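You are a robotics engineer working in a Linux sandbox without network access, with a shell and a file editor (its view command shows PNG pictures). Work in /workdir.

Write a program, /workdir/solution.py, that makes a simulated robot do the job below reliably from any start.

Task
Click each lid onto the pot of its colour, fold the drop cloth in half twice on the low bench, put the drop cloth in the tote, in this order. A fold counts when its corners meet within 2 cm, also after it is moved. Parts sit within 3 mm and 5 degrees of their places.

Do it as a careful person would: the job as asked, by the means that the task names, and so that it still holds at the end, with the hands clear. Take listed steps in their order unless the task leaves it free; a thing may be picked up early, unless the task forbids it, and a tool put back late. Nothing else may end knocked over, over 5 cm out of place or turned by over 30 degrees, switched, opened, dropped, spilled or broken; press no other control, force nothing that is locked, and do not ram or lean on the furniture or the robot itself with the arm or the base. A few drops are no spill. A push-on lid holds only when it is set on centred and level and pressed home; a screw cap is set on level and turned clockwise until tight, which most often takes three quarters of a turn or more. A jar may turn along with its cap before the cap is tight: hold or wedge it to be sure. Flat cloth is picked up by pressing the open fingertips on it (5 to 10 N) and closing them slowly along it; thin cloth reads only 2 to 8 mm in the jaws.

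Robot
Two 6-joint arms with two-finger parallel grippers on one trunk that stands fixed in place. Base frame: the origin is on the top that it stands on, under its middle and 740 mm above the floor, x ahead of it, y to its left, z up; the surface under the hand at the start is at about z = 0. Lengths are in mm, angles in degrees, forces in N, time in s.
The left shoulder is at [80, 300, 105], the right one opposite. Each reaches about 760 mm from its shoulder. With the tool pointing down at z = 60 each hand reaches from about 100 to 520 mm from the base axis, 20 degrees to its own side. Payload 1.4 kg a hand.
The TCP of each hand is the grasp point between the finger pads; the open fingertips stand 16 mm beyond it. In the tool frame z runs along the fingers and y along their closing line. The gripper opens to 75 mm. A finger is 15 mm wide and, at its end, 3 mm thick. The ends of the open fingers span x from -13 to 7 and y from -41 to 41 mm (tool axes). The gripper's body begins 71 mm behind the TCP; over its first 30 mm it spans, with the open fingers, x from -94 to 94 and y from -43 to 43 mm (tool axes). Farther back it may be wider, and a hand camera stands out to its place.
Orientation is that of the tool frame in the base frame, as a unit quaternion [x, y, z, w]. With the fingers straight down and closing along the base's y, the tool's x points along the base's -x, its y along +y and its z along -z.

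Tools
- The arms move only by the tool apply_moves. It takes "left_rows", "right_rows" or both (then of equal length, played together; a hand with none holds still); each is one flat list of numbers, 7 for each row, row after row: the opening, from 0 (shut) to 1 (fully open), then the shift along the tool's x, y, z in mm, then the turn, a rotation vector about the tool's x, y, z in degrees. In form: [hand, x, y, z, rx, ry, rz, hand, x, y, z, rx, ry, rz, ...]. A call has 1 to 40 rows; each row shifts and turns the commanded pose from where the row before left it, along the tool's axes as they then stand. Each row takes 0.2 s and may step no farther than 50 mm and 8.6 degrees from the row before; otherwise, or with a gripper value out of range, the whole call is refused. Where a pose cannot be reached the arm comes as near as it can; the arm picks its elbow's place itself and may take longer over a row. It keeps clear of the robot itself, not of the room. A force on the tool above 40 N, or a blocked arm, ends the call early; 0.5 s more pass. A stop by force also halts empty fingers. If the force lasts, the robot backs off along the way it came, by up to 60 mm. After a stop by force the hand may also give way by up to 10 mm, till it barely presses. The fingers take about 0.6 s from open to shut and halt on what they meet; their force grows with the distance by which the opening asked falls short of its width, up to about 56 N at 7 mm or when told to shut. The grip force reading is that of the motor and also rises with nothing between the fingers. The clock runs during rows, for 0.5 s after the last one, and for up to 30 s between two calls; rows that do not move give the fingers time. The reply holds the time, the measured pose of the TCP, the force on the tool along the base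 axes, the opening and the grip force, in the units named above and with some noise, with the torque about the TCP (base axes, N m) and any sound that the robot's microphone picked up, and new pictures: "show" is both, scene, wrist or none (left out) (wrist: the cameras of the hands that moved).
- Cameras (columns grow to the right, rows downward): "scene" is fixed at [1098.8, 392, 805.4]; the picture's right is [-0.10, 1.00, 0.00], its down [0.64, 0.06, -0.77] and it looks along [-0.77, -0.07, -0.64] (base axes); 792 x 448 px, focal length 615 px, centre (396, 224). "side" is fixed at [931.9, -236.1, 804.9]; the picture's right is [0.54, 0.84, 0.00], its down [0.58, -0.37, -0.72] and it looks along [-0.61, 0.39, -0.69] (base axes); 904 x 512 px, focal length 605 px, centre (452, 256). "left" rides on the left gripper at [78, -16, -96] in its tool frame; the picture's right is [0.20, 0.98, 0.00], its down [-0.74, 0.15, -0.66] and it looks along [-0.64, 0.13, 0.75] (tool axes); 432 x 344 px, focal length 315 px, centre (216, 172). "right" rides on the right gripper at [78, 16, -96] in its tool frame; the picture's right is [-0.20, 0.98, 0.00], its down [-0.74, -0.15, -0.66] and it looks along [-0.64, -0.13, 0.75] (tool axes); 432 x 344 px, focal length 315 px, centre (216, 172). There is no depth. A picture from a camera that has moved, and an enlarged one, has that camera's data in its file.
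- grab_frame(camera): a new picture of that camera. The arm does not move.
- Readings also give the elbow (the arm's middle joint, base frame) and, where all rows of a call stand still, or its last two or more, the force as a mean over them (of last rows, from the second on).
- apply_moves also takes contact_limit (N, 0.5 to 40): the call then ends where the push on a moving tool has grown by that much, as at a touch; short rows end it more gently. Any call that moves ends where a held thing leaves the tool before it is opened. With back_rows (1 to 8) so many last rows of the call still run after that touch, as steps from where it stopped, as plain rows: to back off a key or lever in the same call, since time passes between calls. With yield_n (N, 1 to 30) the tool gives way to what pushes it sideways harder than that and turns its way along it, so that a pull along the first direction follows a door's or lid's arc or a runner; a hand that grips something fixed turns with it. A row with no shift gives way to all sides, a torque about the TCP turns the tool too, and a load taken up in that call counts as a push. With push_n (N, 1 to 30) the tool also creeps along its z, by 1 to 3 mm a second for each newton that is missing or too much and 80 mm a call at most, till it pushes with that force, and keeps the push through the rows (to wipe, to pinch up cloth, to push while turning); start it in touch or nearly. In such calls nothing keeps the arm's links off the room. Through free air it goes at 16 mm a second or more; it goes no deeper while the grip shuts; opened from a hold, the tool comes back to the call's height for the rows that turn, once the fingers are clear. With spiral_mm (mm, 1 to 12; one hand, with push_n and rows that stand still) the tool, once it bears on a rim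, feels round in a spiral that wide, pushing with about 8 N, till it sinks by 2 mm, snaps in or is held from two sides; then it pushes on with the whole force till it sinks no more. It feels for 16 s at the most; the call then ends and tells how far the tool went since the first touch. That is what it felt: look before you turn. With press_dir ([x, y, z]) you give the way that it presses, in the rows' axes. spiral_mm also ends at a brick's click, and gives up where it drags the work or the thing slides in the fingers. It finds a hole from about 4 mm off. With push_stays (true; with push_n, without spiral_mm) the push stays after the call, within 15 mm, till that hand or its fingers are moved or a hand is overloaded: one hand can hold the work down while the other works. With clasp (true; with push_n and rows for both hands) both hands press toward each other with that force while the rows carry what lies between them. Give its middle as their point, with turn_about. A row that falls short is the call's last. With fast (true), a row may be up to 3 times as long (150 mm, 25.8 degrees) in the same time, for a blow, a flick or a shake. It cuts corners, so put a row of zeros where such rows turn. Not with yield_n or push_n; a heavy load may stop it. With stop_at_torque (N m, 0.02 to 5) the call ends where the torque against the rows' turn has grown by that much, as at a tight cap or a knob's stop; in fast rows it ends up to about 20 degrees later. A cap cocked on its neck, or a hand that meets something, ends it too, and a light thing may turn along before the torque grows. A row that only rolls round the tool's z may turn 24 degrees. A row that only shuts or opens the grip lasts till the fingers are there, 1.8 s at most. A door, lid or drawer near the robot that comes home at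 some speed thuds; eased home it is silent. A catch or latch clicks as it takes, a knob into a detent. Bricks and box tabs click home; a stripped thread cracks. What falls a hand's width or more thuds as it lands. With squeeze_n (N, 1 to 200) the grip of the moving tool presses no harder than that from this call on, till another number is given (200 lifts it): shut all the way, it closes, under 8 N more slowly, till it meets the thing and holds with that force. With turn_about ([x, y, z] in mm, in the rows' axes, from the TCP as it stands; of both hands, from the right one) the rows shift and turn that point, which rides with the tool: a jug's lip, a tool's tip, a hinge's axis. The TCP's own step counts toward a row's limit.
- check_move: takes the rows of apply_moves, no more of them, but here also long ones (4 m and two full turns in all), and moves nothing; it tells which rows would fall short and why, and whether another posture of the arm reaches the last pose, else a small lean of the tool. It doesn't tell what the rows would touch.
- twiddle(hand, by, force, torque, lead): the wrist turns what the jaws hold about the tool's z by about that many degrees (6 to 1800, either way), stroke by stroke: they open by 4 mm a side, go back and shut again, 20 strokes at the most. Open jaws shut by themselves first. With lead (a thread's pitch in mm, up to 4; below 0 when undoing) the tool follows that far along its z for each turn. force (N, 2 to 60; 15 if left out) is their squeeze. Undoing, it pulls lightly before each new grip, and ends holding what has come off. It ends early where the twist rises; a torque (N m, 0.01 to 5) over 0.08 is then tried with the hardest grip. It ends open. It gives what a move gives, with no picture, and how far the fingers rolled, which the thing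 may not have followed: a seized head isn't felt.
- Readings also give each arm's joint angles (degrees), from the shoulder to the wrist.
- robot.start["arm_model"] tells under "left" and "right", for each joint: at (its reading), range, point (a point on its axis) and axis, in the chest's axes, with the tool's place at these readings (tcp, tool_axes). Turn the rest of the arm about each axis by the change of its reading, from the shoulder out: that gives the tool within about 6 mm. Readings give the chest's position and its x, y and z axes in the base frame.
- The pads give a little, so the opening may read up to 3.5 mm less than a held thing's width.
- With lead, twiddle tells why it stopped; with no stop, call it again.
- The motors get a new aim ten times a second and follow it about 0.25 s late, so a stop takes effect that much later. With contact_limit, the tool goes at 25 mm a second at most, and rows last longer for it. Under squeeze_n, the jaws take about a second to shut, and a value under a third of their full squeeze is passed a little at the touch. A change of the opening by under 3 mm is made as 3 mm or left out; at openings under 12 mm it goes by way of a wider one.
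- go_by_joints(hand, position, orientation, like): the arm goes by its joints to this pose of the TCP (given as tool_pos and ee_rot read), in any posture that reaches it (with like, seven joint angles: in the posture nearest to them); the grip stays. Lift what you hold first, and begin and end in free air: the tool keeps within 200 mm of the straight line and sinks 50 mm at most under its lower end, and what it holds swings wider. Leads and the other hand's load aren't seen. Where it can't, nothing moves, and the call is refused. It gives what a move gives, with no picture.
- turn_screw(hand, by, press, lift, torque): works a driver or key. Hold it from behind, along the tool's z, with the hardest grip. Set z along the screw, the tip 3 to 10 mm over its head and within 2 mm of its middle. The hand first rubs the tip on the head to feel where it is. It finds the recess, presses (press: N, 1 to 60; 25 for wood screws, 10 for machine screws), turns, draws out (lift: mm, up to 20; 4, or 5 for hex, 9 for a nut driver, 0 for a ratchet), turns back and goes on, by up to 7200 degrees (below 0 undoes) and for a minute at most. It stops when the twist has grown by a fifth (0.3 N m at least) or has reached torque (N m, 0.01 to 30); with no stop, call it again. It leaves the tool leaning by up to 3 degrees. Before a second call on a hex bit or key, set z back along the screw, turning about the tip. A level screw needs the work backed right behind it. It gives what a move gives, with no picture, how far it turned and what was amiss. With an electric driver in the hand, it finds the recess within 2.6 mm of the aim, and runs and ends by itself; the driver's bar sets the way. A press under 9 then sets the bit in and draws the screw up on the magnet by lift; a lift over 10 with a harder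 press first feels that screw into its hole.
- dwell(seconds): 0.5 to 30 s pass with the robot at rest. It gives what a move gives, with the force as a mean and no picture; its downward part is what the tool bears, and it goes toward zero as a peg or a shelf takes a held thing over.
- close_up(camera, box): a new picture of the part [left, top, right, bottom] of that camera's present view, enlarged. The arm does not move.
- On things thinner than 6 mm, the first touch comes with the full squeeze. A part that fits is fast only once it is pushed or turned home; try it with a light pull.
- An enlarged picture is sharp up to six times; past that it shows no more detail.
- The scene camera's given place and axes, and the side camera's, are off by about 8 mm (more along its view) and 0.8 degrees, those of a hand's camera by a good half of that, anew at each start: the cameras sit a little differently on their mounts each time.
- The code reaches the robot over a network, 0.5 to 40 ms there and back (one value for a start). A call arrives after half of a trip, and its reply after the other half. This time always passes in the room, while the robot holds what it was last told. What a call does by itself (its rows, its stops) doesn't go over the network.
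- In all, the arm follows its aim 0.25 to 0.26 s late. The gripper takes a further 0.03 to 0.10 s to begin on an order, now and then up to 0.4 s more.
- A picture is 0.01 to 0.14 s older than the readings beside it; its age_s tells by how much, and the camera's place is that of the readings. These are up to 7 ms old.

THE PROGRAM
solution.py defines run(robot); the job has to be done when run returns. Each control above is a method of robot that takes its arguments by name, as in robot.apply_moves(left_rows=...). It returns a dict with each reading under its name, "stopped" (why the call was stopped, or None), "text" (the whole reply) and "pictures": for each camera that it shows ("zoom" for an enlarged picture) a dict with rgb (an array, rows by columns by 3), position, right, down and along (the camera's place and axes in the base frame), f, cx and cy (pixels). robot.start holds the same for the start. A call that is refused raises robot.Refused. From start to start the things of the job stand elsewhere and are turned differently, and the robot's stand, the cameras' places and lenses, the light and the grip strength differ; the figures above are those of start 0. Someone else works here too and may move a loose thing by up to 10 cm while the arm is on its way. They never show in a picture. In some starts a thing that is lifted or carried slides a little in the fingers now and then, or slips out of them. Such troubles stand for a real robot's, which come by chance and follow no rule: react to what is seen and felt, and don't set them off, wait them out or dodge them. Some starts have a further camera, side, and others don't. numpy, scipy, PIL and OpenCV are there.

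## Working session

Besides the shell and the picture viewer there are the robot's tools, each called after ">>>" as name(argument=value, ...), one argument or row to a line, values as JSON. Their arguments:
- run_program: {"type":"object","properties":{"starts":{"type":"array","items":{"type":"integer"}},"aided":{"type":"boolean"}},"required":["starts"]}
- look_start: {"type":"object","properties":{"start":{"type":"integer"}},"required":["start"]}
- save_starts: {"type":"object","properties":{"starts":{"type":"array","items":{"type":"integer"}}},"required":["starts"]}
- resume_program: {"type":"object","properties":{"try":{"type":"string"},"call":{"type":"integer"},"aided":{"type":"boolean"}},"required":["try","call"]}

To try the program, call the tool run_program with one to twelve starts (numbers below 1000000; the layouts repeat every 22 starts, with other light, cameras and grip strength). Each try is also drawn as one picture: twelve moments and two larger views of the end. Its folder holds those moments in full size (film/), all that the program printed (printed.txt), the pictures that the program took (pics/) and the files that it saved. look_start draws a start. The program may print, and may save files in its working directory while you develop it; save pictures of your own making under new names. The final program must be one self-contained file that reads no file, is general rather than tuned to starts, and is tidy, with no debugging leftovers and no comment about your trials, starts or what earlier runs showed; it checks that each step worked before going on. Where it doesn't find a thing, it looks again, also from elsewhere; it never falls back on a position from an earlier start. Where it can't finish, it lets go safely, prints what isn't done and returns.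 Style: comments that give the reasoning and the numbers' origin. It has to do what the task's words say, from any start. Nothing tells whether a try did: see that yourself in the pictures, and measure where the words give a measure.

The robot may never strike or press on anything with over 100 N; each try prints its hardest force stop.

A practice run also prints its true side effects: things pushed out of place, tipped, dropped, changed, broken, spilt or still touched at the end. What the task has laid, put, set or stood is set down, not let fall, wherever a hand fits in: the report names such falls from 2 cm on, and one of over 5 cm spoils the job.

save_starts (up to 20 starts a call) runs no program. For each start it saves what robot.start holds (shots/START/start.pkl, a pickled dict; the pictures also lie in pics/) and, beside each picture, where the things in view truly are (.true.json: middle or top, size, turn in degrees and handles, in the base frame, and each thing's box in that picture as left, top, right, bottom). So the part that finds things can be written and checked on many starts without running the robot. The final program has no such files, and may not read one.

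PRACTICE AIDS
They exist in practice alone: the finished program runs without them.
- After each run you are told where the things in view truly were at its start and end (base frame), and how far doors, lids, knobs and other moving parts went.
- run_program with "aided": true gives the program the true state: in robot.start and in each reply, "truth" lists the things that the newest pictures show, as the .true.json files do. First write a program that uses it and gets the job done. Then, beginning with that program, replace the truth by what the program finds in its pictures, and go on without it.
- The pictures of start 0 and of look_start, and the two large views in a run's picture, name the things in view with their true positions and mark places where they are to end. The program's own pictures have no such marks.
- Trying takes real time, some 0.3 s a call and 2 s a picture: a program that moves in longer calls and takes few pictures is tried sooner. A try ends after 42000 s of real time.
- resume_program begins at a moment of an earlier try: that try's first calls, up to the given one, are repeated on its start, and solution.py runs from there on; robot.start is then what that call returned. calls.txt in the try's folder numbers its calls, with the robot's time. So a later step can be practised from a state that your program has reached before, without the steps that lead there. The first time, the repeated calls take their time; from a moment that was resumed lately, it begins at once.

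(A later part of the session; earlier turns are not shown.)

```bash
cd /workdir && cat src/d_survey.py src/f_hands.py
```

```text
# ----------------------------------------------------------------------------
# The survey: finding pots, lids and tote, and calibrating on them
# ----------------------------------------------------------------------------

# Where things may stand: the part of the low bench that an arm can reach.
BENCH_X, BENCH_Y = np.arange(60, 760, 6.0), np.arange(-900, 1000, 6.0)
FINGER_END = np.array([4.7, 1.7, 15.5])  # a finger's outermost point; y from its pad


class Clutter:
    """Stands for whatever has not been found yet; a crumpled cloth is the highest."""

    @staticmethod
    def distance(points):
        return points[..., 2] - 100


class Fingers:
    """The hand as a body in its own picture: it rides on the joints with the camera."""

    def __init__(self, shot):
        self.shot = shot

    @property
    def place(self):
        return self.shot.tcp

    @property
    def axes(self):
        return self.shot.tool

    @property
    def twists(self):
        twists = {unknown: twist.copy() for unknown, twist in self.shot.twists.items()}
        twists[self.shot.arm.errors][:, 12:18] = 0  # the mount moves the camera alone
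        return twists


def sight_fingers(shots):
    """Finds the fingertips, which tie the camera to the hand. Over several pictures only
    the black fingers stay dark."""
    shot = shots[0]
    bright = np.percentile([s.rgb.max(2) for s in shots], 70, axis=0).astype(np.float32)
    points, pixels = [], []
    for side in (-1, 1):
        end = FINGER_END * [1, side, 1] + [0, side * shot.opening / 2, 0]
        root = end - [6, -3 * side, 25]
        guess, behind = shot.pixel(shot.tcp + np.array([end, root]) @ shot.tool.T)
        corner = np.round(guess).astype(int) - 35
        window = cv2.resize(bright[corner[1]:corner[1] + 80, corner[0]:corner[0] + 70], None,
                            fx=4, fy=4)
        dark = window < np.percentile(window, [8, 70]).mean()
        labels = cv2.connectedComponents(dark.astype(np.uint8))[1]
        if dark[-1].any():
            finger = labels == np.bincount(labels[-1][dark[-1]]).argmax()
            inside = (np.argwhere(finger)[:, ::-1] + 0.5) / 4 - 0.5 + corner
            ahead = inside @ unit(guess - behind)
            points.append(end)
            pixels.append(inside[ahead > ahead.max() - 3].mean(0))
    return [Sighting.of_points(shot, Fingers(shot), np.array(points), np.array(pixels), 0.6)
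            ] if points else []


def densest(shots, colours, size):
    """The place on the bench round which the pictures show most of all these colours."""
    x, y = grid(BENCH_X, BENCH_Y)
    places = np.c_[x, y, 0 * x + 30]
    total = 0
    for shot in shots:
        maps = [cv2.GaussianBlur(shot.sample(shot.scores[c], places).reshape(len(BENCH_X), -1) ** 2,
                                 (0, 0), size / 6, borderType=cv2.BORDER_CONSTANT) for c in colours]
        total = total + np.prod(maps, 0) ** (1 / len(colours))
    return at_height(places[total.argmax()], 0)


def square_round(centre, half, step, z):
    x, y = grid(*[np.arange(-half, half + 1, step)] * 2)
    return at_height(centre + np.c_[x, y, x], z)


def quality(sightings):
    """The share of a body's visible outline that lies on an edge of its colour."""
    fitting = visible = 0
    for sighting in sightings:
        tolerance = max(1.2, 1.0 / sighting.shot.mm_per_pixel(sighting.body.place))
        fitting += (np.abs(sighting.misfit()[0]) * sighting.noise < tolerance).sum()
        visible += sighting.visible
    return fitting / max(visible, 20)


def trace(shots, body, known, reach):
    """Fits one body to these pictures, ever more narrowly. Gives the last sightings."""
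    for reach in np.geomspace(reach, 1.5, 4):
        seen = [s for s in (match_outline(shot, body, known, reach) for shot in shots) if s]
        adjust([s for s in seen if s.share > 0.3], [body.pose], 2)
    return seen


def seek(shots, colour, kind, places, known):
    """The likeliest pot or lid of this colour at one of these places, and how sure it is."""
    fit, views = 0.0, 0.0
    for shot in shots:
        taken = shot.hidden.copy()
        for body in known:
            if body.colour == colour:
                parts = body.outline((shot.place - body.place) @ body.axes)
                rim = body.place + np.vstack([part[0] for part in parts]) @ body.axes.T
                pixels = np.clip(shot.pixel(rim), -9000, 9000).astype(np.int32)
                cv2.fillConvexPoly(taken, cv2.convexHull(pixels), 1)
        middles = places + 0.7 * kind.HEIGHT * UP
        free = shot.shows(middles) & (shot.sample(taken, middles) == 0)
        fit, views = fit + free * pattern_fit(shot, colour, kind, places), views + free
    fit /= np.maximum(views, max(1, len(shots) / 3))
    best = None, 0.0
    for _ in range(3):
        place, peak = places[fit.argmax()], fit.max()
        if peak < 0.25:
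            break
        body = kind(colour, place, kind.GIVE)
        sure = quality(trace(shots, body, known, 8))
        best = max(best, (body, sure * min(1, peak + 0.45)), key=lambda pair: pair[1])
        fit[norm(places - place) < 30] = 0
    return best


def seek_tote(shot, around):
    places = square_round(around, 150, 10, 0)
    yaws = np.arange(-90, 90, 6) * DEG
    fits = np.array([pattern_fit(shot, "blue", Tote, places, yaw) for yaw in yaws])
    yaw, place = np.unravel_index(fits.argmax(), fits.shape)
    tote = Tote("blue", places[place], Tote.GIVE, yaws[yaw])
    sightings = lock_on(shot, [tote], [tote.pose], 22)
    share = sightings[0].share if sightings else 0
    return tote, share * min(1, fits.max() + 0.3)


class Surveyor(Mover):
    def __init__(self, robot):
        super().__init__(robot)
        pictures = robot.start["pictures"]
        self.cameras = {name: Unknown(np.repeat([7, 12, 0.6 * DEG], [2, 1, 3]))
                        for name in ("scene", "side") if name in pictures}
        self.wide = {name: FixedShot(pictures[name], errors, ())
                     for name, errors in self.cameras.items()}
        self.mounts = {arm: HandShot(pictures[arm.name], arm, self.other(arm)) for arm in self.arms}
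        self.pots, self.lids, self.capped, self.tote = {}, {}, {}, None
        self.board, self.lid_side = None, np.zeros(3)  # about its middle; from pots to lids
        self.sightings = []

    @property
    def bodies(self):
        return [*self.pots.values(), *self.lids.values(), *self.capped.values(),
                *([self.tote] if self.tote else [])]

    # -- taking pictures ------------------------------------------------------

    def fixed_shots(self, points=None):
        """A picture from each fixed camera, enlarged to these points if any are given."""
        shots = []
        for name, wide in self.wide.items():
            if points is None:
                picture = self.robot.grab_frame(camera=name)["pictures"][name]
            else:
                wide.update()
                pixels = wide.pixel(points)
                low, high = np.maximum(pixels.min(0), 0), np.minimum(pixels.max(0), wide.size)
                if np.any(high - low < 20):
                    continue
                box = [int(v) for v in (*low, *high)]
                picture = self.robot.close_up(camera=name, box=box)["pictures"]["zoom"]
            shots.append(FixedShot(picture, wide.errors, self.arms))
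        return shots

    def hand_shot(self, arm):
        """A row at rest lets the arm settle, and gives picture and readings together."""
        self.take(self.robot.apply_moves(**{arm.name + "_rows": [arm.grip] + [0.0] * 6},
                                         show="wrist"))
        return HandShot(self.reply["pictures"][arm.name], arm, self.other(arm))

    def blocked(self, arm, q, points):
        """The share of the fixed cameras' lines of sight to the points that the arm cuts."""
        centres, radii = arm.bulk(q)
        centres, radii = centres[..., radii > 12, None, :], radii[radii > 12, None]
        cut = []
        for wide in self.wide.values():
            rays = unit(points - wide.place)
            miss = norm(np.cross(centres - wide.place, rays))
            cut.append((miss < radii + 20).any(-2).mean(-1))
        return np.mean(cut, 0)

    def park(self, points, arms=None):
        """Draws the arms in, out of the fixed cameras' way to these points."""
        for arm in arms or self.arms:
            yaws, postures = grid(np.arange(0, 121, 15) * arm.side, np.arange(3))
            q = np.c_[yaws, np.array([[-32, 12, -10], [-12, -8, -10], [15, -20, -10]])[postures],
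                      0 * yaws, 0 * yaws] * DEG
            q = np.vstack([arm.q, q[self.is_free(arm, q)]])
            cost = self.blocked(arm, q, points) + 0.012 * norm(q - arm.q)
            cost += (arm.forward(q)[0][:, 2] < 135) | (q[:, 0] * arm.side < -5 * DEG)
            for k in np.argsort(cost)[:6]:
                if k == 0:
                    break
                path = self.route(arm, q[k])
                if path is not None and self.follow({arm: path}, 260):
                    break

    # -- calibration ----------------------------------------------------------

    def refit(self, rounds=3):
        unknowns = {u: None for s in self.sightings for u in (*s.shot.twists, *s.body.twists)}
        if unknowns:
            adjust(self.sightings, list(unknowns), rounds)

    def align(self, shot, reach, others=()):
        """Lays a new picture on the known things, from up to so many mm off. Gives the
        sightings that fit, and leaves the shot's own pose there."""
        own = shot.play if isinstance(shot, HandShot) else shot.errors
        give, before = own.give, own.value.copy()
        if isinstance(shot, HandShot):
            own.give = np.full(6, max(reach / 25, 0.3) * DEG)
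        if reach > 14:
            scale = min(shot.mm_per_pixel(body.place) for body in self.bodies)
            adjust(rough_shift(shot, self.bodies, min(reach / scale, 75)), [own])
        found = lock_on(shot, self.bodies, [own], min(reach, 14), others)
        own.give = give
        found = [s for s in found if s.share > 0.5]
        if sum(len(s.points) for s in found) < 25:
            own.value[:] = before
            shot.update()
            return []
        return found

    def discover(self, shots, around, span=260):
        """Adds the missing pots and lids that these pictures show."""
        for colour in [colour for colour in HUES if colour not in self.capped]:
            kinds = {kind: known for kind, known in ((Pot, self.pots), (Lid, self.lids))
                     if colour not in known}
            while kinds:
                body, sure = max((seek(shots, colour, kind, square_round(around, span, 5, z),
                                       self.bodies) for kind in kinds for z in kind.LEVELS),
                                 key=lambda pair: pair[1] - 0.002 * abs(pair[0].place[2] - BOARD_TOP)
                                 if pair[0] else 0)
                if sure < 0.6:
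                    break
                kinds.pop(type(body))[colour] = body

    def add_shot(self, shot, reach, around):
        found = self.align(shot, reach) if self.bodies else []
        if found or not self.pots:
            self.discover([shot], around)
            found = [s for s in match_all(shot, self.bodies, 3) if s.share > 0.5]
        self.sightings += found
        self.refit()
        return bool(found)

    def viewpoints(self, arm, targets, count):
        """Postures, as unlike each other as can be, whose camera looks at a target from
        free air. The fingers leave the picture's upper third free."""
        random = np.random.default_rng(len(self.sightings))
        q = random.uniform([-110, -25, -55, -60, -40, -100], [110, 70, 45, -6, 40, 100],
                           (30000, 6)) * DEG
        place, tool = arm.forward(q)
        shot = self.mounts[arm]
        eye = place + tool @ shot.mount[0]
        sight = tool @ (shot.ray(shot.size * [0.5, 0.24]) @ shot.tool)
        chosen = []
        for target in targets:
            way = target - eye
            good = ((unit(way) * sight).sum(1) > np.cos(9 * DEG)) & (place[:, 2] < 300)
            good = np.flatnonzero(good & (way[:, 2] < -0.35 * norm(way)))
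            good = good[np.argsort(norm(way[good]))][:250]
            good = good[self.is_free(arm, q[good], 30)]
            if len(good):
                chosen.append(q[good])
        result = [chosen[0][0]] if chosen else []
        for k in range(1, count if chosen else 0):
            options = chosen[k % len(chosen)]
            apart = norm((options[:, None] - np.array(result)) * [1, 2, 2, 2, 1.5, 0.8]).min(1)
            result.append(options[apart.argmax()])
        return result

    def calibrate(self, arm, board):
        targets = [board + 20 * UP] + ([self.tote.place + 30 * UP] if self.tote else [])
        targets.sort(key=lambda target: norm(target - arm.base))
        targets = [target for target in targets if norm(target - arm.base) < 1200]
        views = self.viewpoints(arm, targets, 10)
        shots = []
        while views:
            # The nearest target first, while the errors are still large; then the shortest way.
            q = views.pop(int(np.argmin([norm(v - arm.q) for v in views])) if shots else 0)
            path = self.route(arm, q)
            if path is None or not self.follow({arm: path}, 260):
                continue
            shot = self.hand_shot(arm)
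            if self.add_shot(shot, 70 if len(shots) < 2 else 35, board):
                shots.append(shot)
        if len(shots) < 4:
            raise Trouble(f"the {arm.name} hand's camera finds too little to calibrate on")
        self.sightings += sight_fingers(shots)
        arm.blur = 2.0

    def rematch(self, shots):
        """Matches the pictures anew, now that they fit together."""
        self.sightings = [s for s in self.sightings
                          if isinstance(s.body, Fingers) or s.shot not in shots]
        for shot in shots:
            self.sightings += [s for s in match_all(shot, self.bodies, 3) if s.share > 0.5]
        self.refit()

    def find_lids(self, shots):
        """One picture cannot tell a lid's height, so they are sought again in all together."""
        self.sightings = [s for s in self.sightings if s.body not in self.lids.values()]
        self.lids = {}
        near = sorted(shots, key=lambda shot: shot.mm_per_pixel(self.board))
        self.discover([shot for shot in near if shot.shows(self.board, -150)][:10], self.board, 320)
        self.rematch(shots)
        for lid in self.lids.values():
            lid.settle()
        self.rematch(shots)
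        self.things = self.bodies

    def survey(self):
        self.things = [Clutter]
        x, y = grid(np.arange(200, 651, 75), np.arange(-600, 851, 75))
        self.park(np.c_[x, y, 0 * x])
        shots = self.fixed_shots()
        board = densest(shots, ("red", "yellow", "green"), 110)
        tote = densest(shots, ("blue",), 90)
        self.park(np.vstack([square_round(board, 160, 40, 20), square_round(tote, 150, 100, 30)]))

        shots = self.fixed_shots(box_corners(board + 30 * UP, [260, 220, 30]))
        for shot in sorted(shots, key=lambda s: s.mm_per_pixel(board) / s.axes[2, 2] ** 2):
            self.add_shot(shot, 45, board)
        if self.pots:
            board = at_height(np.mean([body.place for body in self.bodies], 0), 0)
        self.board = board
        shots = self.fixed_shots(box_corners(tote + 30 * UP, [280, 260, 30]))
        found, sure = max((seek_tote(shot, tote) for shot in shots), key=lambda pair: pair[1],
                          default=(None, 0))
        if sure > 0.5:
            self.tote = found
            for shot in shots:
                for reach in (20, 10, 4):
                    seen = match_all(shot, [found], reach)
                    adjust(self.sightings + seen, [found.pose, *self.cameras.values()], 2)
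                self.sightings += seen

        for arm in sorted(self.arms, key=lambda arm: norm(arm.base - board)):
            self.calibrate(arm, board)
            self.park(square_round(board, 160, 40, 20), [arm])
        self.find_lids(list({s.shot: None for s in self.sightings}))
        if self.pots and self.lids:
            self.lid_side = unit(np.median([lid.place for lid in self.lids.values()], 0)
                                 - np.mean([pot.place for pot in self.pots.values()], 0))

    @property
    def board_pose(self):
        """The board's middle and yaw. The pots stand in a row along it, 36 mm off its middle,
        and the lids lie on the other side."""
        places = at_height([pot.place for pot in self.pots.values()] or [self.board], 0)
        if len(places) < len(HUES):
            return self.board, 0.0
        row = np.linalg.svd(places - places.mean(0))[2][0]
        across = np.cross(UP, row)
        return places.mean(0) + 36 * np.sign(across @ self.lid_side) * across, heading(row)

    def look_again(self, arm):
        """Finds pots and loose lids anew, with the fixed cameras and from four sides with
        this arm's. What the older pictures told of the cameras and arms is kept."""
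        self.things = [Clutter]
        self.park(square_round(self.board, 200, 40, 20))
        shots = self.fixed_shots(box_corners(self.board + 30 * UP, [320, 280, 30]))
        for q in self.viewpoints(arm, [self.board], 4):
            path = self.route(arm, q)
            if path is not None and self.follow({arm: path}, 260):
                shots.append(self.hand_shot(arm))
        self.pots = {}  # the old ones stay in the old pictures; the board may have shifted since
        for colour, lid in self.capped.items():
            self.capped[colour] = Lid(colour, lid.place, [20, 20, 1, DEG, DEG, 1e-4])
            trace(shots, self.capped[colour], [], 12)
        self.find_lids(shots)


# ----------------------------------------------------------------------------
# Handling cloth: where the fingertips go matters, the hand's attitude less
# ----------------------------------------------------------------------------

def posture(arm, tip, wish, seed, rounds=4):
    """Joint angles near the seed that bring the fingertips there, with the tool's axes as
    near to the wish as the joints' ranges let them be."""
    q = seed.copy()
    low, high = arm.true_angles(arm.low + 9 * DEG), arm.true_angles(arm.high - 9 * DEG)
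    high[2] = 45 * DEG  # bent further, the elbow brings the hand too near the arm's foot
    for _ in range(rounds):
        points, axes, tool = arm.chain(q)
        at = points[6] + tool @ TIP
        excess = np.clip(q, low, high) - q
        # Weights in mm per radian: attitude, joint ends, size of the step.
        slopes = np.vstack([np.cross(axes, at - points[:6]).T, 8 * axes.T,
                            np.diag(40.0 * (excess != 0)), 6 * np.eye(6)])
        misfit = np.r_[tip - at, 8 * to_rotvec(wish @ tool.T), 40 * excess, np.zeros(6)]
        step = np.linalg.lstsq(slopes, misfit, rcond=None)[0]
        q += step / max(1, np.abs(step).max() / (4 * DEG))
    return q


def through(stops, count):
    """So many points on each leg of the way through these stops."""
    return np.vstack([np.linspace(a, b, count + 1)[1:] for a, b in zip(stops, stops[1:])])


def yaw_of(tool):
    """The yaw of tool_axes."""
    return heading(tool[..., 1]) - np.pi / 2


def shortfall(value, wanted, least):
    """A cost that grows as a value falls below what is wanted; endless below the least."""
    return np.where(value < least, np.inf, np.maximum(wanted - value, 0))


class Layer:
    """Cloth that lies anywhere on the bench up to this height."""

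    def __init__(self, height):
        self.height = height

    def distance(self, points):
        return points[..., 2] - self.height


class Drape:
    """Cloth that hangs from a hand."""

    def __init__(self, tip):
        self.tip = tip

    def distance(self, points):
        return post_distance(points, self.tip, 45, self.tip[2] - 20)


class Hands(LidFitter):
    # -- planning -------------------------------------------------------------

    def room(self, points):
        """How far these places lie from all that stands on the bench, and from its front edge."""
        points = at_height(points, 0)
        # The board is 310 by 170 mm, and the bench goes on for 80 mm beyond its end.
        middle, yaw = self.board_pose
        gaps = [box_distance(points, middle, yaw, [155, 85, 999]),
                middle[0] + 230 - points[..., 0], points[..., 0] + 60, norm(points) - 60]
        gaps += [box_distance(points, at_height(arm.base, 0), 0, [45, 105, 999])
                 for arm in self.arms]
        gaps += [norm(points - at_height(lid.place, 0)) - Lid.RADIUS for lid in self.lids.values()]
        if self.tote:
            gaps.append(box_distance(points, self.tote.place, heading(self.tote.axes[:, 0]),
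                                     np.r_[Tote.HALF, 999]))
        return np.min(gaps, 0)

    def strain_aloft(self, arm, tips):
        """The cost of holding the fingertips at these places (N, 3) in the air."""
        leans = np.arange(0, 121, 12)
        tools = tool_axes(heading(tips - arm.base)[:, None] + 0 * leans, leans * DEG)
        q = arm.for_tip(tips[:, None], tools)
        cost = shortfall(arm.room_in_joints(q) / DEG, 20, 8) / 2 + leans / 60
        q = q[np.arange(len(q)), cost.argmin(1)]
        return (cost.min(1) + shortfall(self.clearance(arm, q, 0), 45, 15) / 10
                + shortfall(norm((tips - arm.base)[:, :2]), 270, 205) / 20)

    def strain_at_bench(self, arm, places, yaws, spread=30, both_ways=False, opening=50, alone=False):
        """For each place the cost and the tool axes of the easiest way to touch it, facing
        within so many degrees of its yaw (or, both ways, of the opposite one)."""
        places, yaws = np.atleast_2d(places), np.atleast_1d(yaws)
        single = len(places) == 1
        off, back, lean = grid(np.arange(-spread, spread + 1, 5 if single else 15),
                               np.arange(1 + both_ways), np.arange(-20, 41, 5 if single else 10))
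        tools = tool_axes(yaws[:, None] + (off + 180 * back) * DEG, lean * DEG + 0 * yaws[:, None])
        q = np.array([arm.for_tip(places[:, None] + up * UP, tools) for up in (0, 45)])
        cost = shortfall(arm.room_in_joints(q).min(0) / DEG, 14, 4)
        cost += np.abs(lean - 8) / 8 + np.abs(off) / 5 + 4 * back
        rows, best = np.arange(len(places))[:, None], np.argsort(cost)[:, :150 if single else 5]
        q, cost = q[:, rows, best], cost[rows, best]
        cost += shortfall(self.clearance(arm, q[0], opening, touch=30), 25, 4) / 3
        if single and not alone:
            cost += shortfall(self.gap_between(arm, q).min(0), 35, 8) / 3
        return cost.min(1), tools[rows[:, 0], best[rows[:, 0], cost.argmin(1)]]

    def plan_touch(self, arm, place, yaw, **options):
        cost, tools = self.strain_at_bench(arm, place, yaw, **options)
        if np.isinf(cost[0]):
            raise Trouble(f"the cloth lies out of the {arm.name} hand's reach")
        return tools[0]

    # -- moving ---------------------------------------------------------------

    def tip_path(self, arm, tips, wish=None):
        """A joint path along these fingertip places. The attitude goes over to a new wish,
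        and as the hand rises to fingers that point outward, which reach highest."""
        # The wrist cannot hold the hand up right in front of its own foot.
        out = (tips - arm.base) * [1, 1, 0]
        tips = tips + unit(out) * np.maximum(np.minimum(215, 120 + tips[:, 2] / 2) - norm(out), 0)[:, None]
        old, arm.wish = arm.wish, arm.wish if wish is None else wish
        lows = pose_line((UP, old), (UP, arm.wish), len(tips) + 1)[1][1:]
        highs = tool_axes(heading(tips - arm.base), 70 * DEG + 0 * tips[:, 2])
        highs = highs @ turn(2, -arm.hold.roll if arm.hold else 0.0)
        share = np.clip((tips[:, 2:] - 130) / 380, 0, 1)
        path = [arm.q]
        for tip, axes in zip(tips, lows @ from_rotvec(to_rotvec(lows.swapaxes(1, 2) @ highs) * share)):
            path.append(posture(arm, tip, axes, path[-1]))
        place, tool = arm.forward(np.array(path[1:]))
        if norm(place + tool @ TIP - tips).max() > 15:
            raise Trouble(f"the {arm.name} arm cannot reach")

    def carry(self, ways, wishes=None, speed=150.0, rest=0):
        """Moves these arms' fingertips together through their stops."""
        paths = {arm: self.tip_path(arm, through([arm.tip, *stops], max(4, 48 // len(stops))),
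                                    (wishes or {}).get(arm)) for arm, stops in ways.items()}
        arm = next(iter(paths))
        note('carry', {a.name: ways[a][-1] for a in ways}, 'gap', self.gap_between(arm, paths[arm], paths.get(self.other(arm))).min(), 'clear', [int(self.clearance(a, paths[a], touch=60).min()) for a in paths])
        if not self.follow(paths, speed, rest):
            raise Trouble(f"the cloth was not carried through: {self.stop}")

    def among(self, cloth, move):
        """Makes a free move that also keeps off the cloth."""
        things, self.things = self.things, self.things + cloth
        try:
            return move()
        finally:
            self.things = things

    def look_at(self, arm, target, yaw, cloth, distance=270):
        """A picture of a place from about that far, as steep as can be, facing about this way;
        None if the camera cannot get there."""
        off, lean, far = grid(np.arange(-90, 91, 15), np.arange(-25, 46, 10),
                              np.arange(220, 461, 40))
        tools, mount = tool_axes(yaw + off * DEG, lean * DEG), self.mounts[arm]
        sight = tools @ (mount.ray(mount.size * [0.5, 0.28]) @ mount.tool)
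        q = arm.inverse(target - far[:, None] * sight - tools @ mount.mount[0], tools)
        cost = np.abs(off) / 12 + np.abs(far - distance) / 30 + 12 * (1 + sight[:, 2])
        cost += shortfall(arm.room_in_joints(q) / DEG, 12, 4)

        def go():
            free = np.flatnonzero(self.is_free(arm, q, 20))
            for k in free[np.argsort(cost[free])][:8]:
                path = self.route(arm, q[k])
                if path is not None and self.follow({arm: path}, 260):
                    return self.hand_shot(arm)
            return None

        return self.among(cloth, go)

    def squeeze_on(self, arm, place, tool, force=7.0):
        """From just above: presses the open fingertips on the cloth and shuts them slowly."""
        self.straight(arm, place + 7 * UP - tool @ TIP, tool, speed=50, rest=1)
        self.settle(arm, place + 6 * UP, 3, 3)
        self.dip(arm, arm.tip[2] - place[2])
        rest = arm.aim
        self.bear(arm, -force * UP, rest)
        note('pressed', arm.tip - place, self.reply[arm.name + '_force'], 'level', np.arcsin(arm.pose[1][2, 1]) / DEG)
        # Under squeeze_n the jaws shut slowly, and then keep squeezing as the cloth gives.
        # Rows that stand quite still would each wait for the fingers.
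        stir = np.outer(np.arange(8) % 2, np.eye(6)[5]) * 0.3 * DEG
        if not self.send({arm: arm.aim + stir}, {arm: np.zeros(8)}, squeeze_n=50):
            self.bear(arm, -force * UP, rest)
            self.send({arm: [arm.aim] * 2}, squeeze_n=50)
        self.bear(arm, 0 * UP, rest, 2)
        arm.wish = tool
        note('shut', arm.tip - place, arm.opening, arm.squeeze)
```

```bash
cd /workdir && cat src/g_chart.py src/h_spread.py
```

```text
# ----------------------------------------------------------------------------
# Seeing the cloth on the bench
# ----------------------------------------------------------------------------

HEM = 9.0  # a dark stitch line runs this far inside each edge


class Corner:
    """A corner of the cloth's outline; inward is the heading of its bisector."""

    def __init__(self, place, inward):
        self.place, self.inward = at_height(place, 1.0), inward
        self.angle = 90 * DEG
        self.straight = 0.0  # the share of the worse edge that lies on a line
        self.hems = np.zeros(2)  # how dark the stitch lines are, right and left

    def edge(self, side):
        """The way along the right (-1) or left (1) edge, and the way out over it."""
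        way = self.inward + side * self.angle / 2
        return along(way), along(way + side * np.pi / 2)

    @property
    def square(self):
        return abs(self.angle - 90 * DEG) < 14 * DEG and self.straight > 0.6

    @property
    def flat(self):
        """Only a true corner that lies flat shows the stitch line along both edges."""
        return self.square and self.hems.min() > 0.012

    def __repr__(self):
        return 'Corner(%s in %.0f angle %.0f straight %.2f hems %s)' % (self.place[:2], self.inward / DEG, self.angle / DEG, self.straight, self.hems * 100)


class Chart:
    """A square of the bench as seen from above, drawn from one picture."""

    def __init__(self, shot, centre, half, room, step=1.0, z=1.0):
        self.shot, self.step = shot, step
        count = len(np.arange(-half, half + 1, step))
        self.places = square_round(centre, half, step, z).reshape(count, count, 3)
        # Things up to the pots' and the tote's height may stand in the line of sight.
        way = shot.place - self.places
        self.seen = shot.sees(self.places)
        for up in (0, 30, 62):
            self.seen &= room(self.places + way * up / way[..., 2:]) > 4
        blur = max(0.6, 0.5 * step / shot.mm_per_pixel(centre))
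        rgb = cv2.GaussianBlur(shot.rgb.astype(np.float32), (0, 0), blur)
        red, self.light, blue = (np.log(shot.sample(rgb[..., c], self.places) + 6) for c in range(3))
        # Cloth that faces up is about 0.25 paler than the wood. The weight of red is the one
        # at which the warm sun and its shadows cancel.
        self.pale = blue - 0.75 * red
        self.pale -= self.level_of_wood()
        self.cloth = np.clip((self.pale - 0.05) / 0.12, 0, 1) * self.seen

    def level_of_wood(self):
        """A plane through the commonest low values; sheen and lens shade tilt it."""
        if self.seen.sum() < 200:
            return 0.0
        offsets = (self.places - self.places.mean((0, 1)))[..., :2] / 100
        terms = np.dstack([offsets, np.ones(self.seen.shape)])
        level = np.percentile(self.pale[self.seen], 30)
        for _ in range(5):
            wood = self.seen & (np.abs(self.pale - level) < 0.08)
            a = terms[wood]
            level = terms @ np.linalg.solve(a.T @ a + np.diag([0.03, 0.03, 1e-6]) * (len(a) + 1),
                                            a.T @ self.pale[wood])
        return level

    def at(self, image, points):
        index = (np.asarray(points) - self.places[0, 0]) / self.step
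        return map_coordinates(image, [index[..., 0], index[..., 1]], float, order=1)

    def corners(self, near, reach, inward, spread):
        """The corners within reach of a place that face about this way, the best first."""
        rim = cv2.morphologyEx((self.cloth > 0.5).astype(np.uint8), cv2.MORPH_GRADIENT,
                               np.ones((5, 5), np.uint8)) > 0
        rim &= self.seen & (norm((self.places - near)[..., :2]) < reach)
        every = max(1, round(2 / self.step))
        places = self.places[::every, ::every][rim[::every, ::every]]
        headings = inward + np.arange(-spread, spread + DEG, 8 * DEG)
        fits = np.zeros((len(headings), len(places)))
        for fit, way in zip(fits, headings):
            sides = []
            for side in (-1, 1):
                ahead, out = Corner(near, way).edge(side)
                inner = np.arange(7, 40, 4)[:, None] * ahead - 3.5 * out
                outer = np.arange(-9, 40, 4)[:, None] * ahead + 4 * out
                inside, outside = (self.at(self.cloth, places[:, None] + strip).mean(1)
                                   for strip in (inner, outer))
                unseen = 1 - self.at(self.seen, places[:, None] + outer).mean(1)
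                sides.append(inside - outside - 0.6 * unseen)
            fit[:] = np.minimum(*sides)
        found = []
        while fits.size and fits.max() > 0.45 and len(found) < 4:
            way, k = np.unravel_index(fits.argmax(), fits.shape)
            found.append(self.refine(Corner(places[k], headings[way])))
            fits[:, norm(places - places[k]) < 22] = 0
        return sorted(found, key=lambda c: (c.flat, c.square), reverse=True)

    def refine(self, corner):
        """Lays the corner's two edges on the steepest steps from cloth to wood."""
        lengths = np.arange(5, 46, 1.5)
        for reach in (6, 3):
            steps = np.arange(-reach - 2, reach + 2.1, 0.5)
            lines, shares = [], []
            for side in (-1, 1):
                ahead, out = corner.edge(side)
                points = corner.place + lengths[:, None, None] * ahead + steps[:, None] * out
                pale = self.at(self.pale, points)
                drop = pale[:, :-6] - pale[:, 6:]
                found = steps[3:-3][drop.argmax(1)]
                seen = self.at(self.seen, points).min(1) > 0.9
                sharp = seen & (drop.max(1) > 0.06)
                weights, line = sharp.astype(float), np.zeros(2)
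                terms = np.c_[np.ones(len(lengths)), lengths / 25]
                for _ in range(4):
                    weighted = terms.T * weights
                    line = np.linalg.solve(weighted @ terms + 0.02 * np.eye(2), weighted @ found)
                    weights = sharp / (1 + (found - terms @ line) ** 2)
                shares.append((weights > 0.35).sum() / max(seen.sum(), 14))
                lines.append((corner.place + line[0] * out, unit(ahead + line[1] / 25 * out)))
            (a, right), (b, left) = lines
            shift = np.linalg.solve(np.c_[right[:2], -left[:2]], (b - a)[:2])[0]
            corner.place, corner.inward = a + shift * right, heading(right + left)
            corner.angle, corner.straight = np.arccos(right @ left), min(shares)
        for k, side in enumerate((-1, 1)):
            corner.hems[k] = self.stitches(corner, side, HEM + np.arange(-2, 2.1, 0.5)).max()
        return corner

    def stitches(self, corner, side, insets):
        """How much darker than their two sides lines at these insets from an edge are."""
        ahead, out = corner.edge(side)
        points = (corner.place + np.arange(12, 46, 1.5)[:, None, None] * ahead
                  - insets[:, None] * out)
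        apart = max(2.0, 2.2 * self.shot.mm_per_pixel(corner.place)) * out
        middle, *sides = (self.at(self.light, points + k * apart) for k in (0, -1, 1))
        seen = self.at(self.seen, points).min(1) > 0.9
        if seen.sum() < 6:
            return 0 * insets
        return np.median((np.minimum(*sides) - middle)[seen], axis=0)

    def disc(self, radius):
        return cv2.getStructuringElement(cv2.MORPH_ELLIPSE, (2 * round(radius / self.step) + 1,) * 2)

    def silhouette(self):
        """Where crumpled cloth hides the wood, and where that can be told. Its shaded sides
        are not pale, but sharp edges enclose them. The wood's grain runs along y."""
        smooth = cv2.GaussianBlur(self.pale, (0, 0), 1.5 / self.step)
        slope_x, slope_y = np.gradient(smooth, self.step)
        slope = np.hypot(0.5 * slope_x, slope_y)
        sure = cv2.erode(self.seen.astype(np.uint8), self.disc(5)) > 0
        grain = np.median(slope[sure]) if sure.any() else 0
        mask = sure & ((slope > max(0.012, 5 * grain)) | (smooth > 0.13))
        mask = cv2.morphologyEx(mask.astype(np.uint8), cv2.MORPH_CLOSE, self.disc(6))
        mask = cv2.erode(binary_fill_holes(mask).astype(np.uint8), self.disc(2))
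        return cv2.morphologyEx(mask, cv2.MORPH_OPEN, self.disc(4)), sure


def cloth_places(charts):
    """The largest patch that most of these charts show as cloth. What stands high above the
    bench falls on other places in each view, and is voted out."""
    masks, sure = np.array([chart.silhouette() for chart in charts]).swapaxes(0, 1)
    cloth = (masks & sure).sum(0) > 0.6 * sure.sum(0)
    labels = cv2.connectedComponents(cv2.dilate(cloth.astype(np.uint8), charts[0].disc(8)))[1]
    largest = np.bincount(labels[cloth], minlength=1).argmax()
    return charts[0].places[cloth & (labels == largest)]


# ----------------------------------------------------------------------------
# Spreading the crumpled cloth: getting the two corners of a short edge in hand
# ----------------------------------------------------------------------------

LONG, SHORT = 480.0, 330.0  # the cloth's sides
DIAGONAL = np.hypot(LONG, SHORT)
# Cloth lies down flat where the hands go ahead as far as they sink: (ahead, up) from the place
# where they would just let a flap touch the bench.
FLAP_WAY = ((-55, 45), (145, -150))
ANY_WAY = {"spread": 45, "both_ways": True}  # how a hand may face where that doesn't matter


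class Hold:
    """How a hand has pinched a corner, relative to the corner's bisector."""

    def __init__(self, arm, corner):
        self.neat = corner.flat
        self.inset = (arm.tip - corner.place) @ turn(2, corner.inward) * [1, 1, 0]
        self.yaw = wrap(yaw_of(arm.pose[1]) - corner.inward)
        self.roll = 0.0  # of the hand while it is aloft


class Frames:
    """Places on the bench with a way ahead; across runs from the far arm's side to the near
    arm's. Indexing picks some of them."""

    def __init__(self, origin, yaw, side):
        self.origin, self.yaw, self.side = origin, yaw, side

    def __getitem__(self, index):
        return Frames(self.origin[index], self.yaw[index], self.side)

    def __call__(self, ahead, across=0.0, up=0.0):
        return (self.origin + ahead * along(self.yaw)
                + across * self.side * along(self.yaw + np.pi / 2) + up * UP)


def cheapest(frames, *stages):
    """The frame with the least sum of three costs. Each stage thins out the field for the
    next, dearer one."""
    total = np.zeros(len(frames.yaw))
    for stage, most in zip(stages, (None, 1000, 1)):
        total = total + stage(frames)
        best = np.argsort(total)[:np.isfinite(total).sum()][:most]
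        if not len(best):
            raise Trouble("the arms find no room for the cloth")
        frames, total = frames[best], total[best]
    note('frame', frames.origin[0], frames.yaw[0] / DEG, 'cost', total[0])
    return frames[0]


def outermost(places, way):
    """The tip of a patch of cloth in this direction, taken as a corner."""
    tip = places[(places @ way).argmax()]
    near = places[norm(places - tip) < 35]
    corner = Corner(tip, heading(unit(near.mean(0) - tip) - 0.4 * way))
    return corner


class Spreader(Hands):
    # The cloth is worked on between board and tote. The arm next to that place is called the
    # near one; the far one only just gets there.
    @cached_property
    def middle(self):
        if not self.tote:
            raise Trouble("the tote is not in sight")
        return at_height((self.board + self.tote.place) / 2, 0)

    @cached_property
    def near(self):
        return min(self.arms, key=lambda arm: norm(arm.base - self.middle))

    @property
    def far(self):
        return self.other(self.near)

    def frames(self, yaws):
        x, y, yaw = grid(np.arange(130, 620, 20.0), self.middle[1] + np.arange(-400, 401, 20),
                         yaws * DEG)
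        return Frames(np.c_[x, y, 0 * x], yaw, self.near.side)

    def chart(self, shot, centre, half=150, step=1.25):
        keep(self, shot)
        return Chart(shot, at_height(centre, 0), half, self.room, step)

    def drapes(self, height):
        return [Layer(height)] + [Drape(arm.tip) for arm in self.arms if arm.hold]

    # -- taking hold and letting go -------------------------------------------

    def approach(self, arm, corner, inset, **options):
        """Brings the open fingers over a corner. Gives their attitude and the close view."""
        opening = 2 * inset + 17
        place = corner.place + inset * along(corner.inward)
        tool = self.plan_touch(arm, place, corner.inward, opening=opening, **options)
        self.set_jaws({arm: opening}, 2)
        self.among(self.drapes(35), lambda: self.travel(arm, arm.for_tip(place + 42 * UP, tool)))
        return tool, self.chart(self.hand_shot(arm), corner.place, 80, 0.75)

    def pinch(self, arm, corner, tool, inset):
        """Scoops a corner up: the fingertips stand on the bench to both sides of it."""
        note('pinch', arm.name, corner, 'yaw', yaw_of(tool) / DEG, 'lean', np.arccos(-tool[2, 2]) / DEG)
        self.squeeze_on(arm, corner.place + inset * along(corner.inward), tool)
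        arm.hold = Hold(arm, corner)
        if arm.opening < 0.6:  # empty jaws read 0, a single layer about 1.5 mm
            self.let_go([arm])
            raise Trouble("the fingers missed the cloth")

    def take_end(self, arm, end, **options):
        tool, chart = self.approach(arm, end, 20, **options)
        seen = self.find_end(chart, end.place, end.inward, 30)
        if not seen:
            raise Trouble("the cloth is not where it was")
        self.pinch(arm, seen if seen.flat or not end.flat else end, tool, 20)

    def take_corner(self, arm, places, inward=0.0, within=180, fits=None, inset=20, **options):
        """Looks at these places in turn, and pinches the first corner that lies flat and fits.
        From afar a square outline is enough; the stitches are looked for from close by."""
        options, tried = options or ANY_WAY, []
        for place in places:
            self.set_jaws({arm: JAW})
            shot = self.look_at(arm, place, heading(place - arm.base), self.drapes(70), 300)
            corners = self.chart(shot, place, 180).corners(place, 160, inward, within * DEG) if shot else []
            note('corners', arm.name, place, corners)
            for corner in corners:
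                if (corner.square and (not fits or fits(corner)) and self.reaches(arm, corner, **options)
                        and all(norm(corner.place - other) > 25 for other in tried)):
                    tried.append(corner.place)
                    tool, chart = self.approach(arm, corner, inset, **options)
                    close = chart.corners(corner.place, 30, corner.inward, 32 * DEG)
                    note('close', close)
                    if close and close[0].square and (close[0].flat or corner.flat):
                        close[0].hems = np.maximum(close[0].hems, corner.hems)
                        self.pinch(arm, close[0], tool, inset)
                        return close[0]
        return None

    def let_go(self, arms):
        self.set_jaws({arm: 45 for arm in arms})
        for arm in arms:
            arm.hold, arm.dropped = None, arm.tip
        self.carry({arm: [arm.tip + 15 * UP, at_height(arm.tip, max(arm.tip[2] + 20, 110))]
                    for arm in arms}, speed=120)

    def put_down(self):
        """Lowers whatever is held onto free bench, one hand after the other."""
        for arm in sorted(self.arms, key=lambda arm: arm is self.near):
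            if arm.hold and arm.opening > 0.4 and not (arm.tip[2] < 70 and self.room(arm.tip) > 0):
                places = self.frames(np.zeros(1)).origin
                cost = (norm(places - at_height(arm.tip, 0)) / 40
                        + shortfall(self.room(places), 60 + arm.tip[2] / 4, 20) / 8)
                for up in (50, min(arm.tip[2], 450)):
                    cost += self.strain_aloft(arm, places + up * UP)
                if self.other(arm).hold:
                    cost += shortfall(norm((places - self.other(arm).tip)[:, :2]), 280, 0) / 10
                place = places[cost.argmin()]
                self.carry({arm: [at_height(place, arm.tip[2]), place + 50 * UP]})
            if arm.hold:
                self.let_go([arm])

    # -- the cloth as it lies ---------------------------------------------------

    def find_cloth(self):
        """The places on the bench that the cloth covers."""
        field = square_round(self.middle, 300, 60, 0)
        self.among([Layer(100)], lambda: self.park(field[self.room(field) > 0]))
        shots = self.fixed_shots(box_corners(self.middle + 30 * UP, [300, 400, 30]))
        places = cloth_places([self.chart(shot, self.middle, 440, 3) for shot in shots])
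        centre = places.mean(0) if len(places) > 200 else self.middle
        radial = heading(centre - self.near.base)
        self.set_jaws({self.near: JAW})
        shots += [self.look_at(self.near, centre, radial + off * DEG, [Layer(100)], 460)
                  for off in (-60, 60)]
        return cloth_places([self.chart(shot, centre, 340, 2.5) for shot in shots if shot])

    def take_any_end(self):
        """The near hand takes a flat corner, or else a thin end that sticks out: that is
        likely a single layer close to a corner."""
        arm, places = self.near, self.find_cloth()
        if len(places) < 400:
            raise Trouble("the cloth is not in sight")
        options = []
        for way in RING[::2]:
            end = outermost(places, way)
            place = end.place + 20 * along(end.inward)
            # The end that it last held has led nowhere.
            cost = ((norm(places - end.place) < 70).sum() / 40
                    - norm(end.place - places.mean(0)) / 20 + shortfall(self.room(place), 40, 15)
                    + shortfall(norm(end.place - arm.dropped), 130, 0) / 3
                    + self.strain_at_bench(arm, place, end.inward, opening=60, **ANY_WAY)[0][0] / 4)
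            options.append((cost, end))
        ends = []
        for cost, end in sorted(options, key=lambda option: option[0]):
            if cost < np.inf and all(norm(end.place - other.place) > 110 for other in ends):
                ends.append(end)
        if not ends:
            raise Trouble("the cloth lies out of reach")
        if not self.take_corner(arm, [end.place for end in ends[:4]]):
            self.take_end(arm, ends[0], **ANY_WAY)

    def reaches(self, arm, corner, **options):
        place = corner.place + 20 * along(corner.inward)
        return self.strain_at_bench(arm, place, corner.inward, opening=57, **options)[0][0] < np.inf

    def find_end(self, chart, near, inward, reach):
        """The cloth's end that points against this heading: a flat corner, or just its tip."""
        places = cloth_places([chart])
        places = places[norm(places - near) < reach + 35]
        if len(places) * chart.step ** 2 < 300:
            return None
        tip = outermost(places, -along(inward))
        flat = [c for c in chart.corners(tip.place, 60, inward, 80 * DEG) if c.flat]
        return flat[0] if flat else tip

    # -- the tail: the lowest point of hanging cloth is at or near a corner -----

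    def plan_tail(self, length):
        holder, taker = self.near, self.far

        def lying(f):
            return sum(shortfall(self.room(f(ahead)), 80, least) for ahead, least
                       in ((-60, 10), (0, 45), (150, -20))) / 10

        def holding(f):
            return (self.strain_aloft(holder, f(-70, 0, length + 20))
                    + self.strain_aloft(holder, f(240, 0, length - 190))
                    + np.abs(wrap(f.yaw - heading(f(0) - taker.base))) / (15 * DEG)
                    + shortfall(-norm(f(0) - at_height(taker.base, 0)), -480, -580) / 10)

        def taking(f):
            return sum(self.strain_at_bench(taker, f(ahead), f.yaw)[0] for ahead in (-30, 60)) / 2

        return cheapest(self.frames(np.arange(-90, 91, 15)), lying, holding, taking)

    def take_tail(self):
        """Hangs the cloth from the near hand and drags its tail onto the bench for the far
        one. Gives about how much cloth is between them."""
        holder, taker = self.near, self.far
        length = DIAGONAL - 40 if holder.hold.neat else 480 if holder.opening < 3.3 else 380
        for _ in range(3):
            frame = self.plan_tail(length)
            self.among(self.drapes(100), lambda: self.park(frame(0)[None], [taker]))
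            self.carry({holder: [holder.tip + 50 * UP, frame(-70, 0, min(length + 100, 590)),
                                 frame(-70, 0, length + 20)]}, speed=220, rest=3)
            self.carry({holder: [frame(90, 0, length - 75), frame(240, 0, length - 190)]}, speed=130)
            end = self.find_tail(taker, frame)
            # A tail that has not touched the bench shows beyond the hand, or not at all.
            ahead = (end.place - frame(0)) @ along(frame.yaw) if end else 170
            length = np.clip(length - min(ahead, 170), 280, DIAGONAL)
            note('tail', frame(0), end, 'ahead', ahead, 'length', length)
            if ahead < 110 and self.reaches(taker, end, spread=45):
                self.take_end(taker, end, spread=45)
                return length
        raise Trouble("the cloth's tail is not to be had")

    def find_tail(self, arm, frame):
        self.set_jaws({arm: JAW})
        end, place = None, frame(0)
        for _ in range(3):
            shot = self.look_at(arm, place, frame.yaw, self.drapes(60), 300)
            end = shot and self.find_end(self.chart(shot, place, 190), place, frame.yaw, 150)
            if not end or not 50 < norm(end.place - place) or (end.place - frame(0)) @ along(frame.yaw) > 150:
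                break
            place = end.place
        return end

    # -- two hands ------------------------------------------------------------

    def stretch(self, up, least):
        """Takes the hands apart in the air till the cloth holds them back, and shakes it out.
        Gives their distance."""
        far, near = self.far, self.near
        # Midway between the arms, and far enough ahead for both to be at ease.
        frame = Frames(np.array([350.0, near.side * (250 - least) / 3, 0]), 0.0, near.side)
        wishes = {far: tool_axes(heading(frame(0) - far.base) + far.hold.roll)}
        self.carry({far: [far.tip + 45 * UP, frame(0, 0, up)],
                    near: [near.tip + 45 * UP, frame(0, least, up)]}, wishes, speed=200, rest=1)
        span = norm(near.tip - far.tip)
        while span < DIAGONAL:
            self.carry({near: [near.tip + frame(0, 24) - frame(0)]}, speed=90, rest=1)
            gain, span = norm(near.tip - far.tip) - span, norm(near.tip - far.tip)
            if gain < 13:
                break
        self.carry({near: [near.tip + frame(0, -50) - frame(0)]})
        self.shake()
        return span

    def shake(self):
        """Swings the cloth to and fro near its own pace of about once a second. That throws
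        off a flap that hangs over the held edge."""
        beats, aims = np.array([1, 0, -1, 0] * 3 + [0] * 4), {}
        for arm in self.arms:
            stroke = np.r_[np.linalg.solve(arm.jacobian(arm.q, arm.tip)[:, :3], [110, 0, 0]), 0, 0, 0]
            shares = np.linspace(0, 1, 6)
            most = [(shares * self.is_free(arm, arm.q + way * np.outer(shares, stroke))).max() for way in (1, -1)]
            aims[arm] = arm.aim + np.outer(beats * np.where(beats > 0, *most), stroke)
            note('shake', arm.name, most)
        self.send(aims, fast=True)

    def plan_flap(self, taker, holds):
        """The origin is where the flap's corner comes to lie."""
        def lying(f):
            return sum(shortfall(self.room(f(*at)), wanted, least) for at, wanted, least in (
                ((-40, 0), 70, 25), ((0, 0), 90, 45), ((100, -80), 40, -10), ((40, 200), 40, -50),
                ((130, 0.3 * holds[taker][0]), 45, 10))) / 8

        def holding(f):
            return sum(self.strain_aloft(arm, f(ahead, across, up + rise))
                       for arm, (across, up) in holds.items() for ahead, rise in FLAP_WAY
                       ) + shortfall(-norm(f(0) - at_height(taker.base, 0)), -460, -580) / 12

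        def taking(f):
            return sum(self.strain_at_bench(taker, f(*at), f.yaw + f.side * 10 * DEG)[0]
                       for at in ((-30, 0), (40, 30), (40, -50))) / 3

        return cheapest(self.frames(np.arange(-40, 41, 10)), lying, holding, taking)

    def take_flap(self, taker, span):
        """Between two distant places the cloth hangs in flaps, which lie down flat when dragged.
        One hand lets go and takes the corner that a short edge joins to the far hand."""
        far, near = self.far, self.near
        # Under the diagonal that corner hangs 187 mm across and 272 mm down; under a long
        # edge it hangs nearly there too, if that edge is tilted.
        opposite = np.arcsin(min(1, (LONG - 25) / span)) if taker is near else 55 * DEG
        tilt = np.clip(opposite - 55 * DEG, 0, 25 * DEG)
        swing = 90 * DEG - opposite + tilt
        holds = {far: SHORT * np.array([-np.sin(swing), np.cos(swing)])}
        holds[near] = holds[far] + (span - 25) * np.array([np.cos(tilt), np.sin(tilt)])
        frame = self.plan_flap(taker, holds)
        for (ahead, rise), speed in zip(FLAP_WAY, (200, 130)):
            self.carry({arm: [frame(ahead, across, up + rise)] for arm, (across, up) in holds.items()},
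                       speed=speed, rest=3)
            keep(self, self.fixed_shots()[-1], 'flaps%d' % ahead)
        rests = [frame(130, share * holds[taker][0]) for share in (0.9, 0.7, 0.5, 0.3)]
        rest = next((place for place in rests if self.room(place) > 50), rests[-1])
        self.carry({taker: [at_height(rest, taker.tip[2] - 20), rest + 50 * UP]})
        self.let_go([taker])
        least, most = (SHORT - 130, SHORT + 15) if taker is near else (SHORT, DIAGONAL)
        if not self.take_corner(taker, [frame(10), frame(50, -70), frame(0, 90)], frame.yaw, 72,
                                lambda c: least < norm(c.place - self.other(taker).tip) < most):
            raise Trouble("no corner of the cloth lies flat")
        return min(norm(far.tip - near.tip), 420)

    def take_short_edge(self):
        """From the cloth as it lies to its hanging by a short edge. Gives that edge's span."""
        self.take_any_end()
        see(self, 'end')
        length = self.take_tail()
        see(self, 'tail %d' % length)
        span = self.stretch(420, np.clip(length - 110, 230, 450))
        see(self, 'diag %d' % span)
        if not self.far.hold.neat:
            span = self.stretch(430, self.take_flap(self.far, span))
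            see(self, 'long %d' % span)
        self.take_flap(self.near, span)
        # The cloth now turns over, which would wind it round the far hand's fingertips.
        self.far.hold.roll = -100 * DEG * self.near.side
        span = self.stretch(540, 260)
        see(self, 'short %d' % span)
        return span
```

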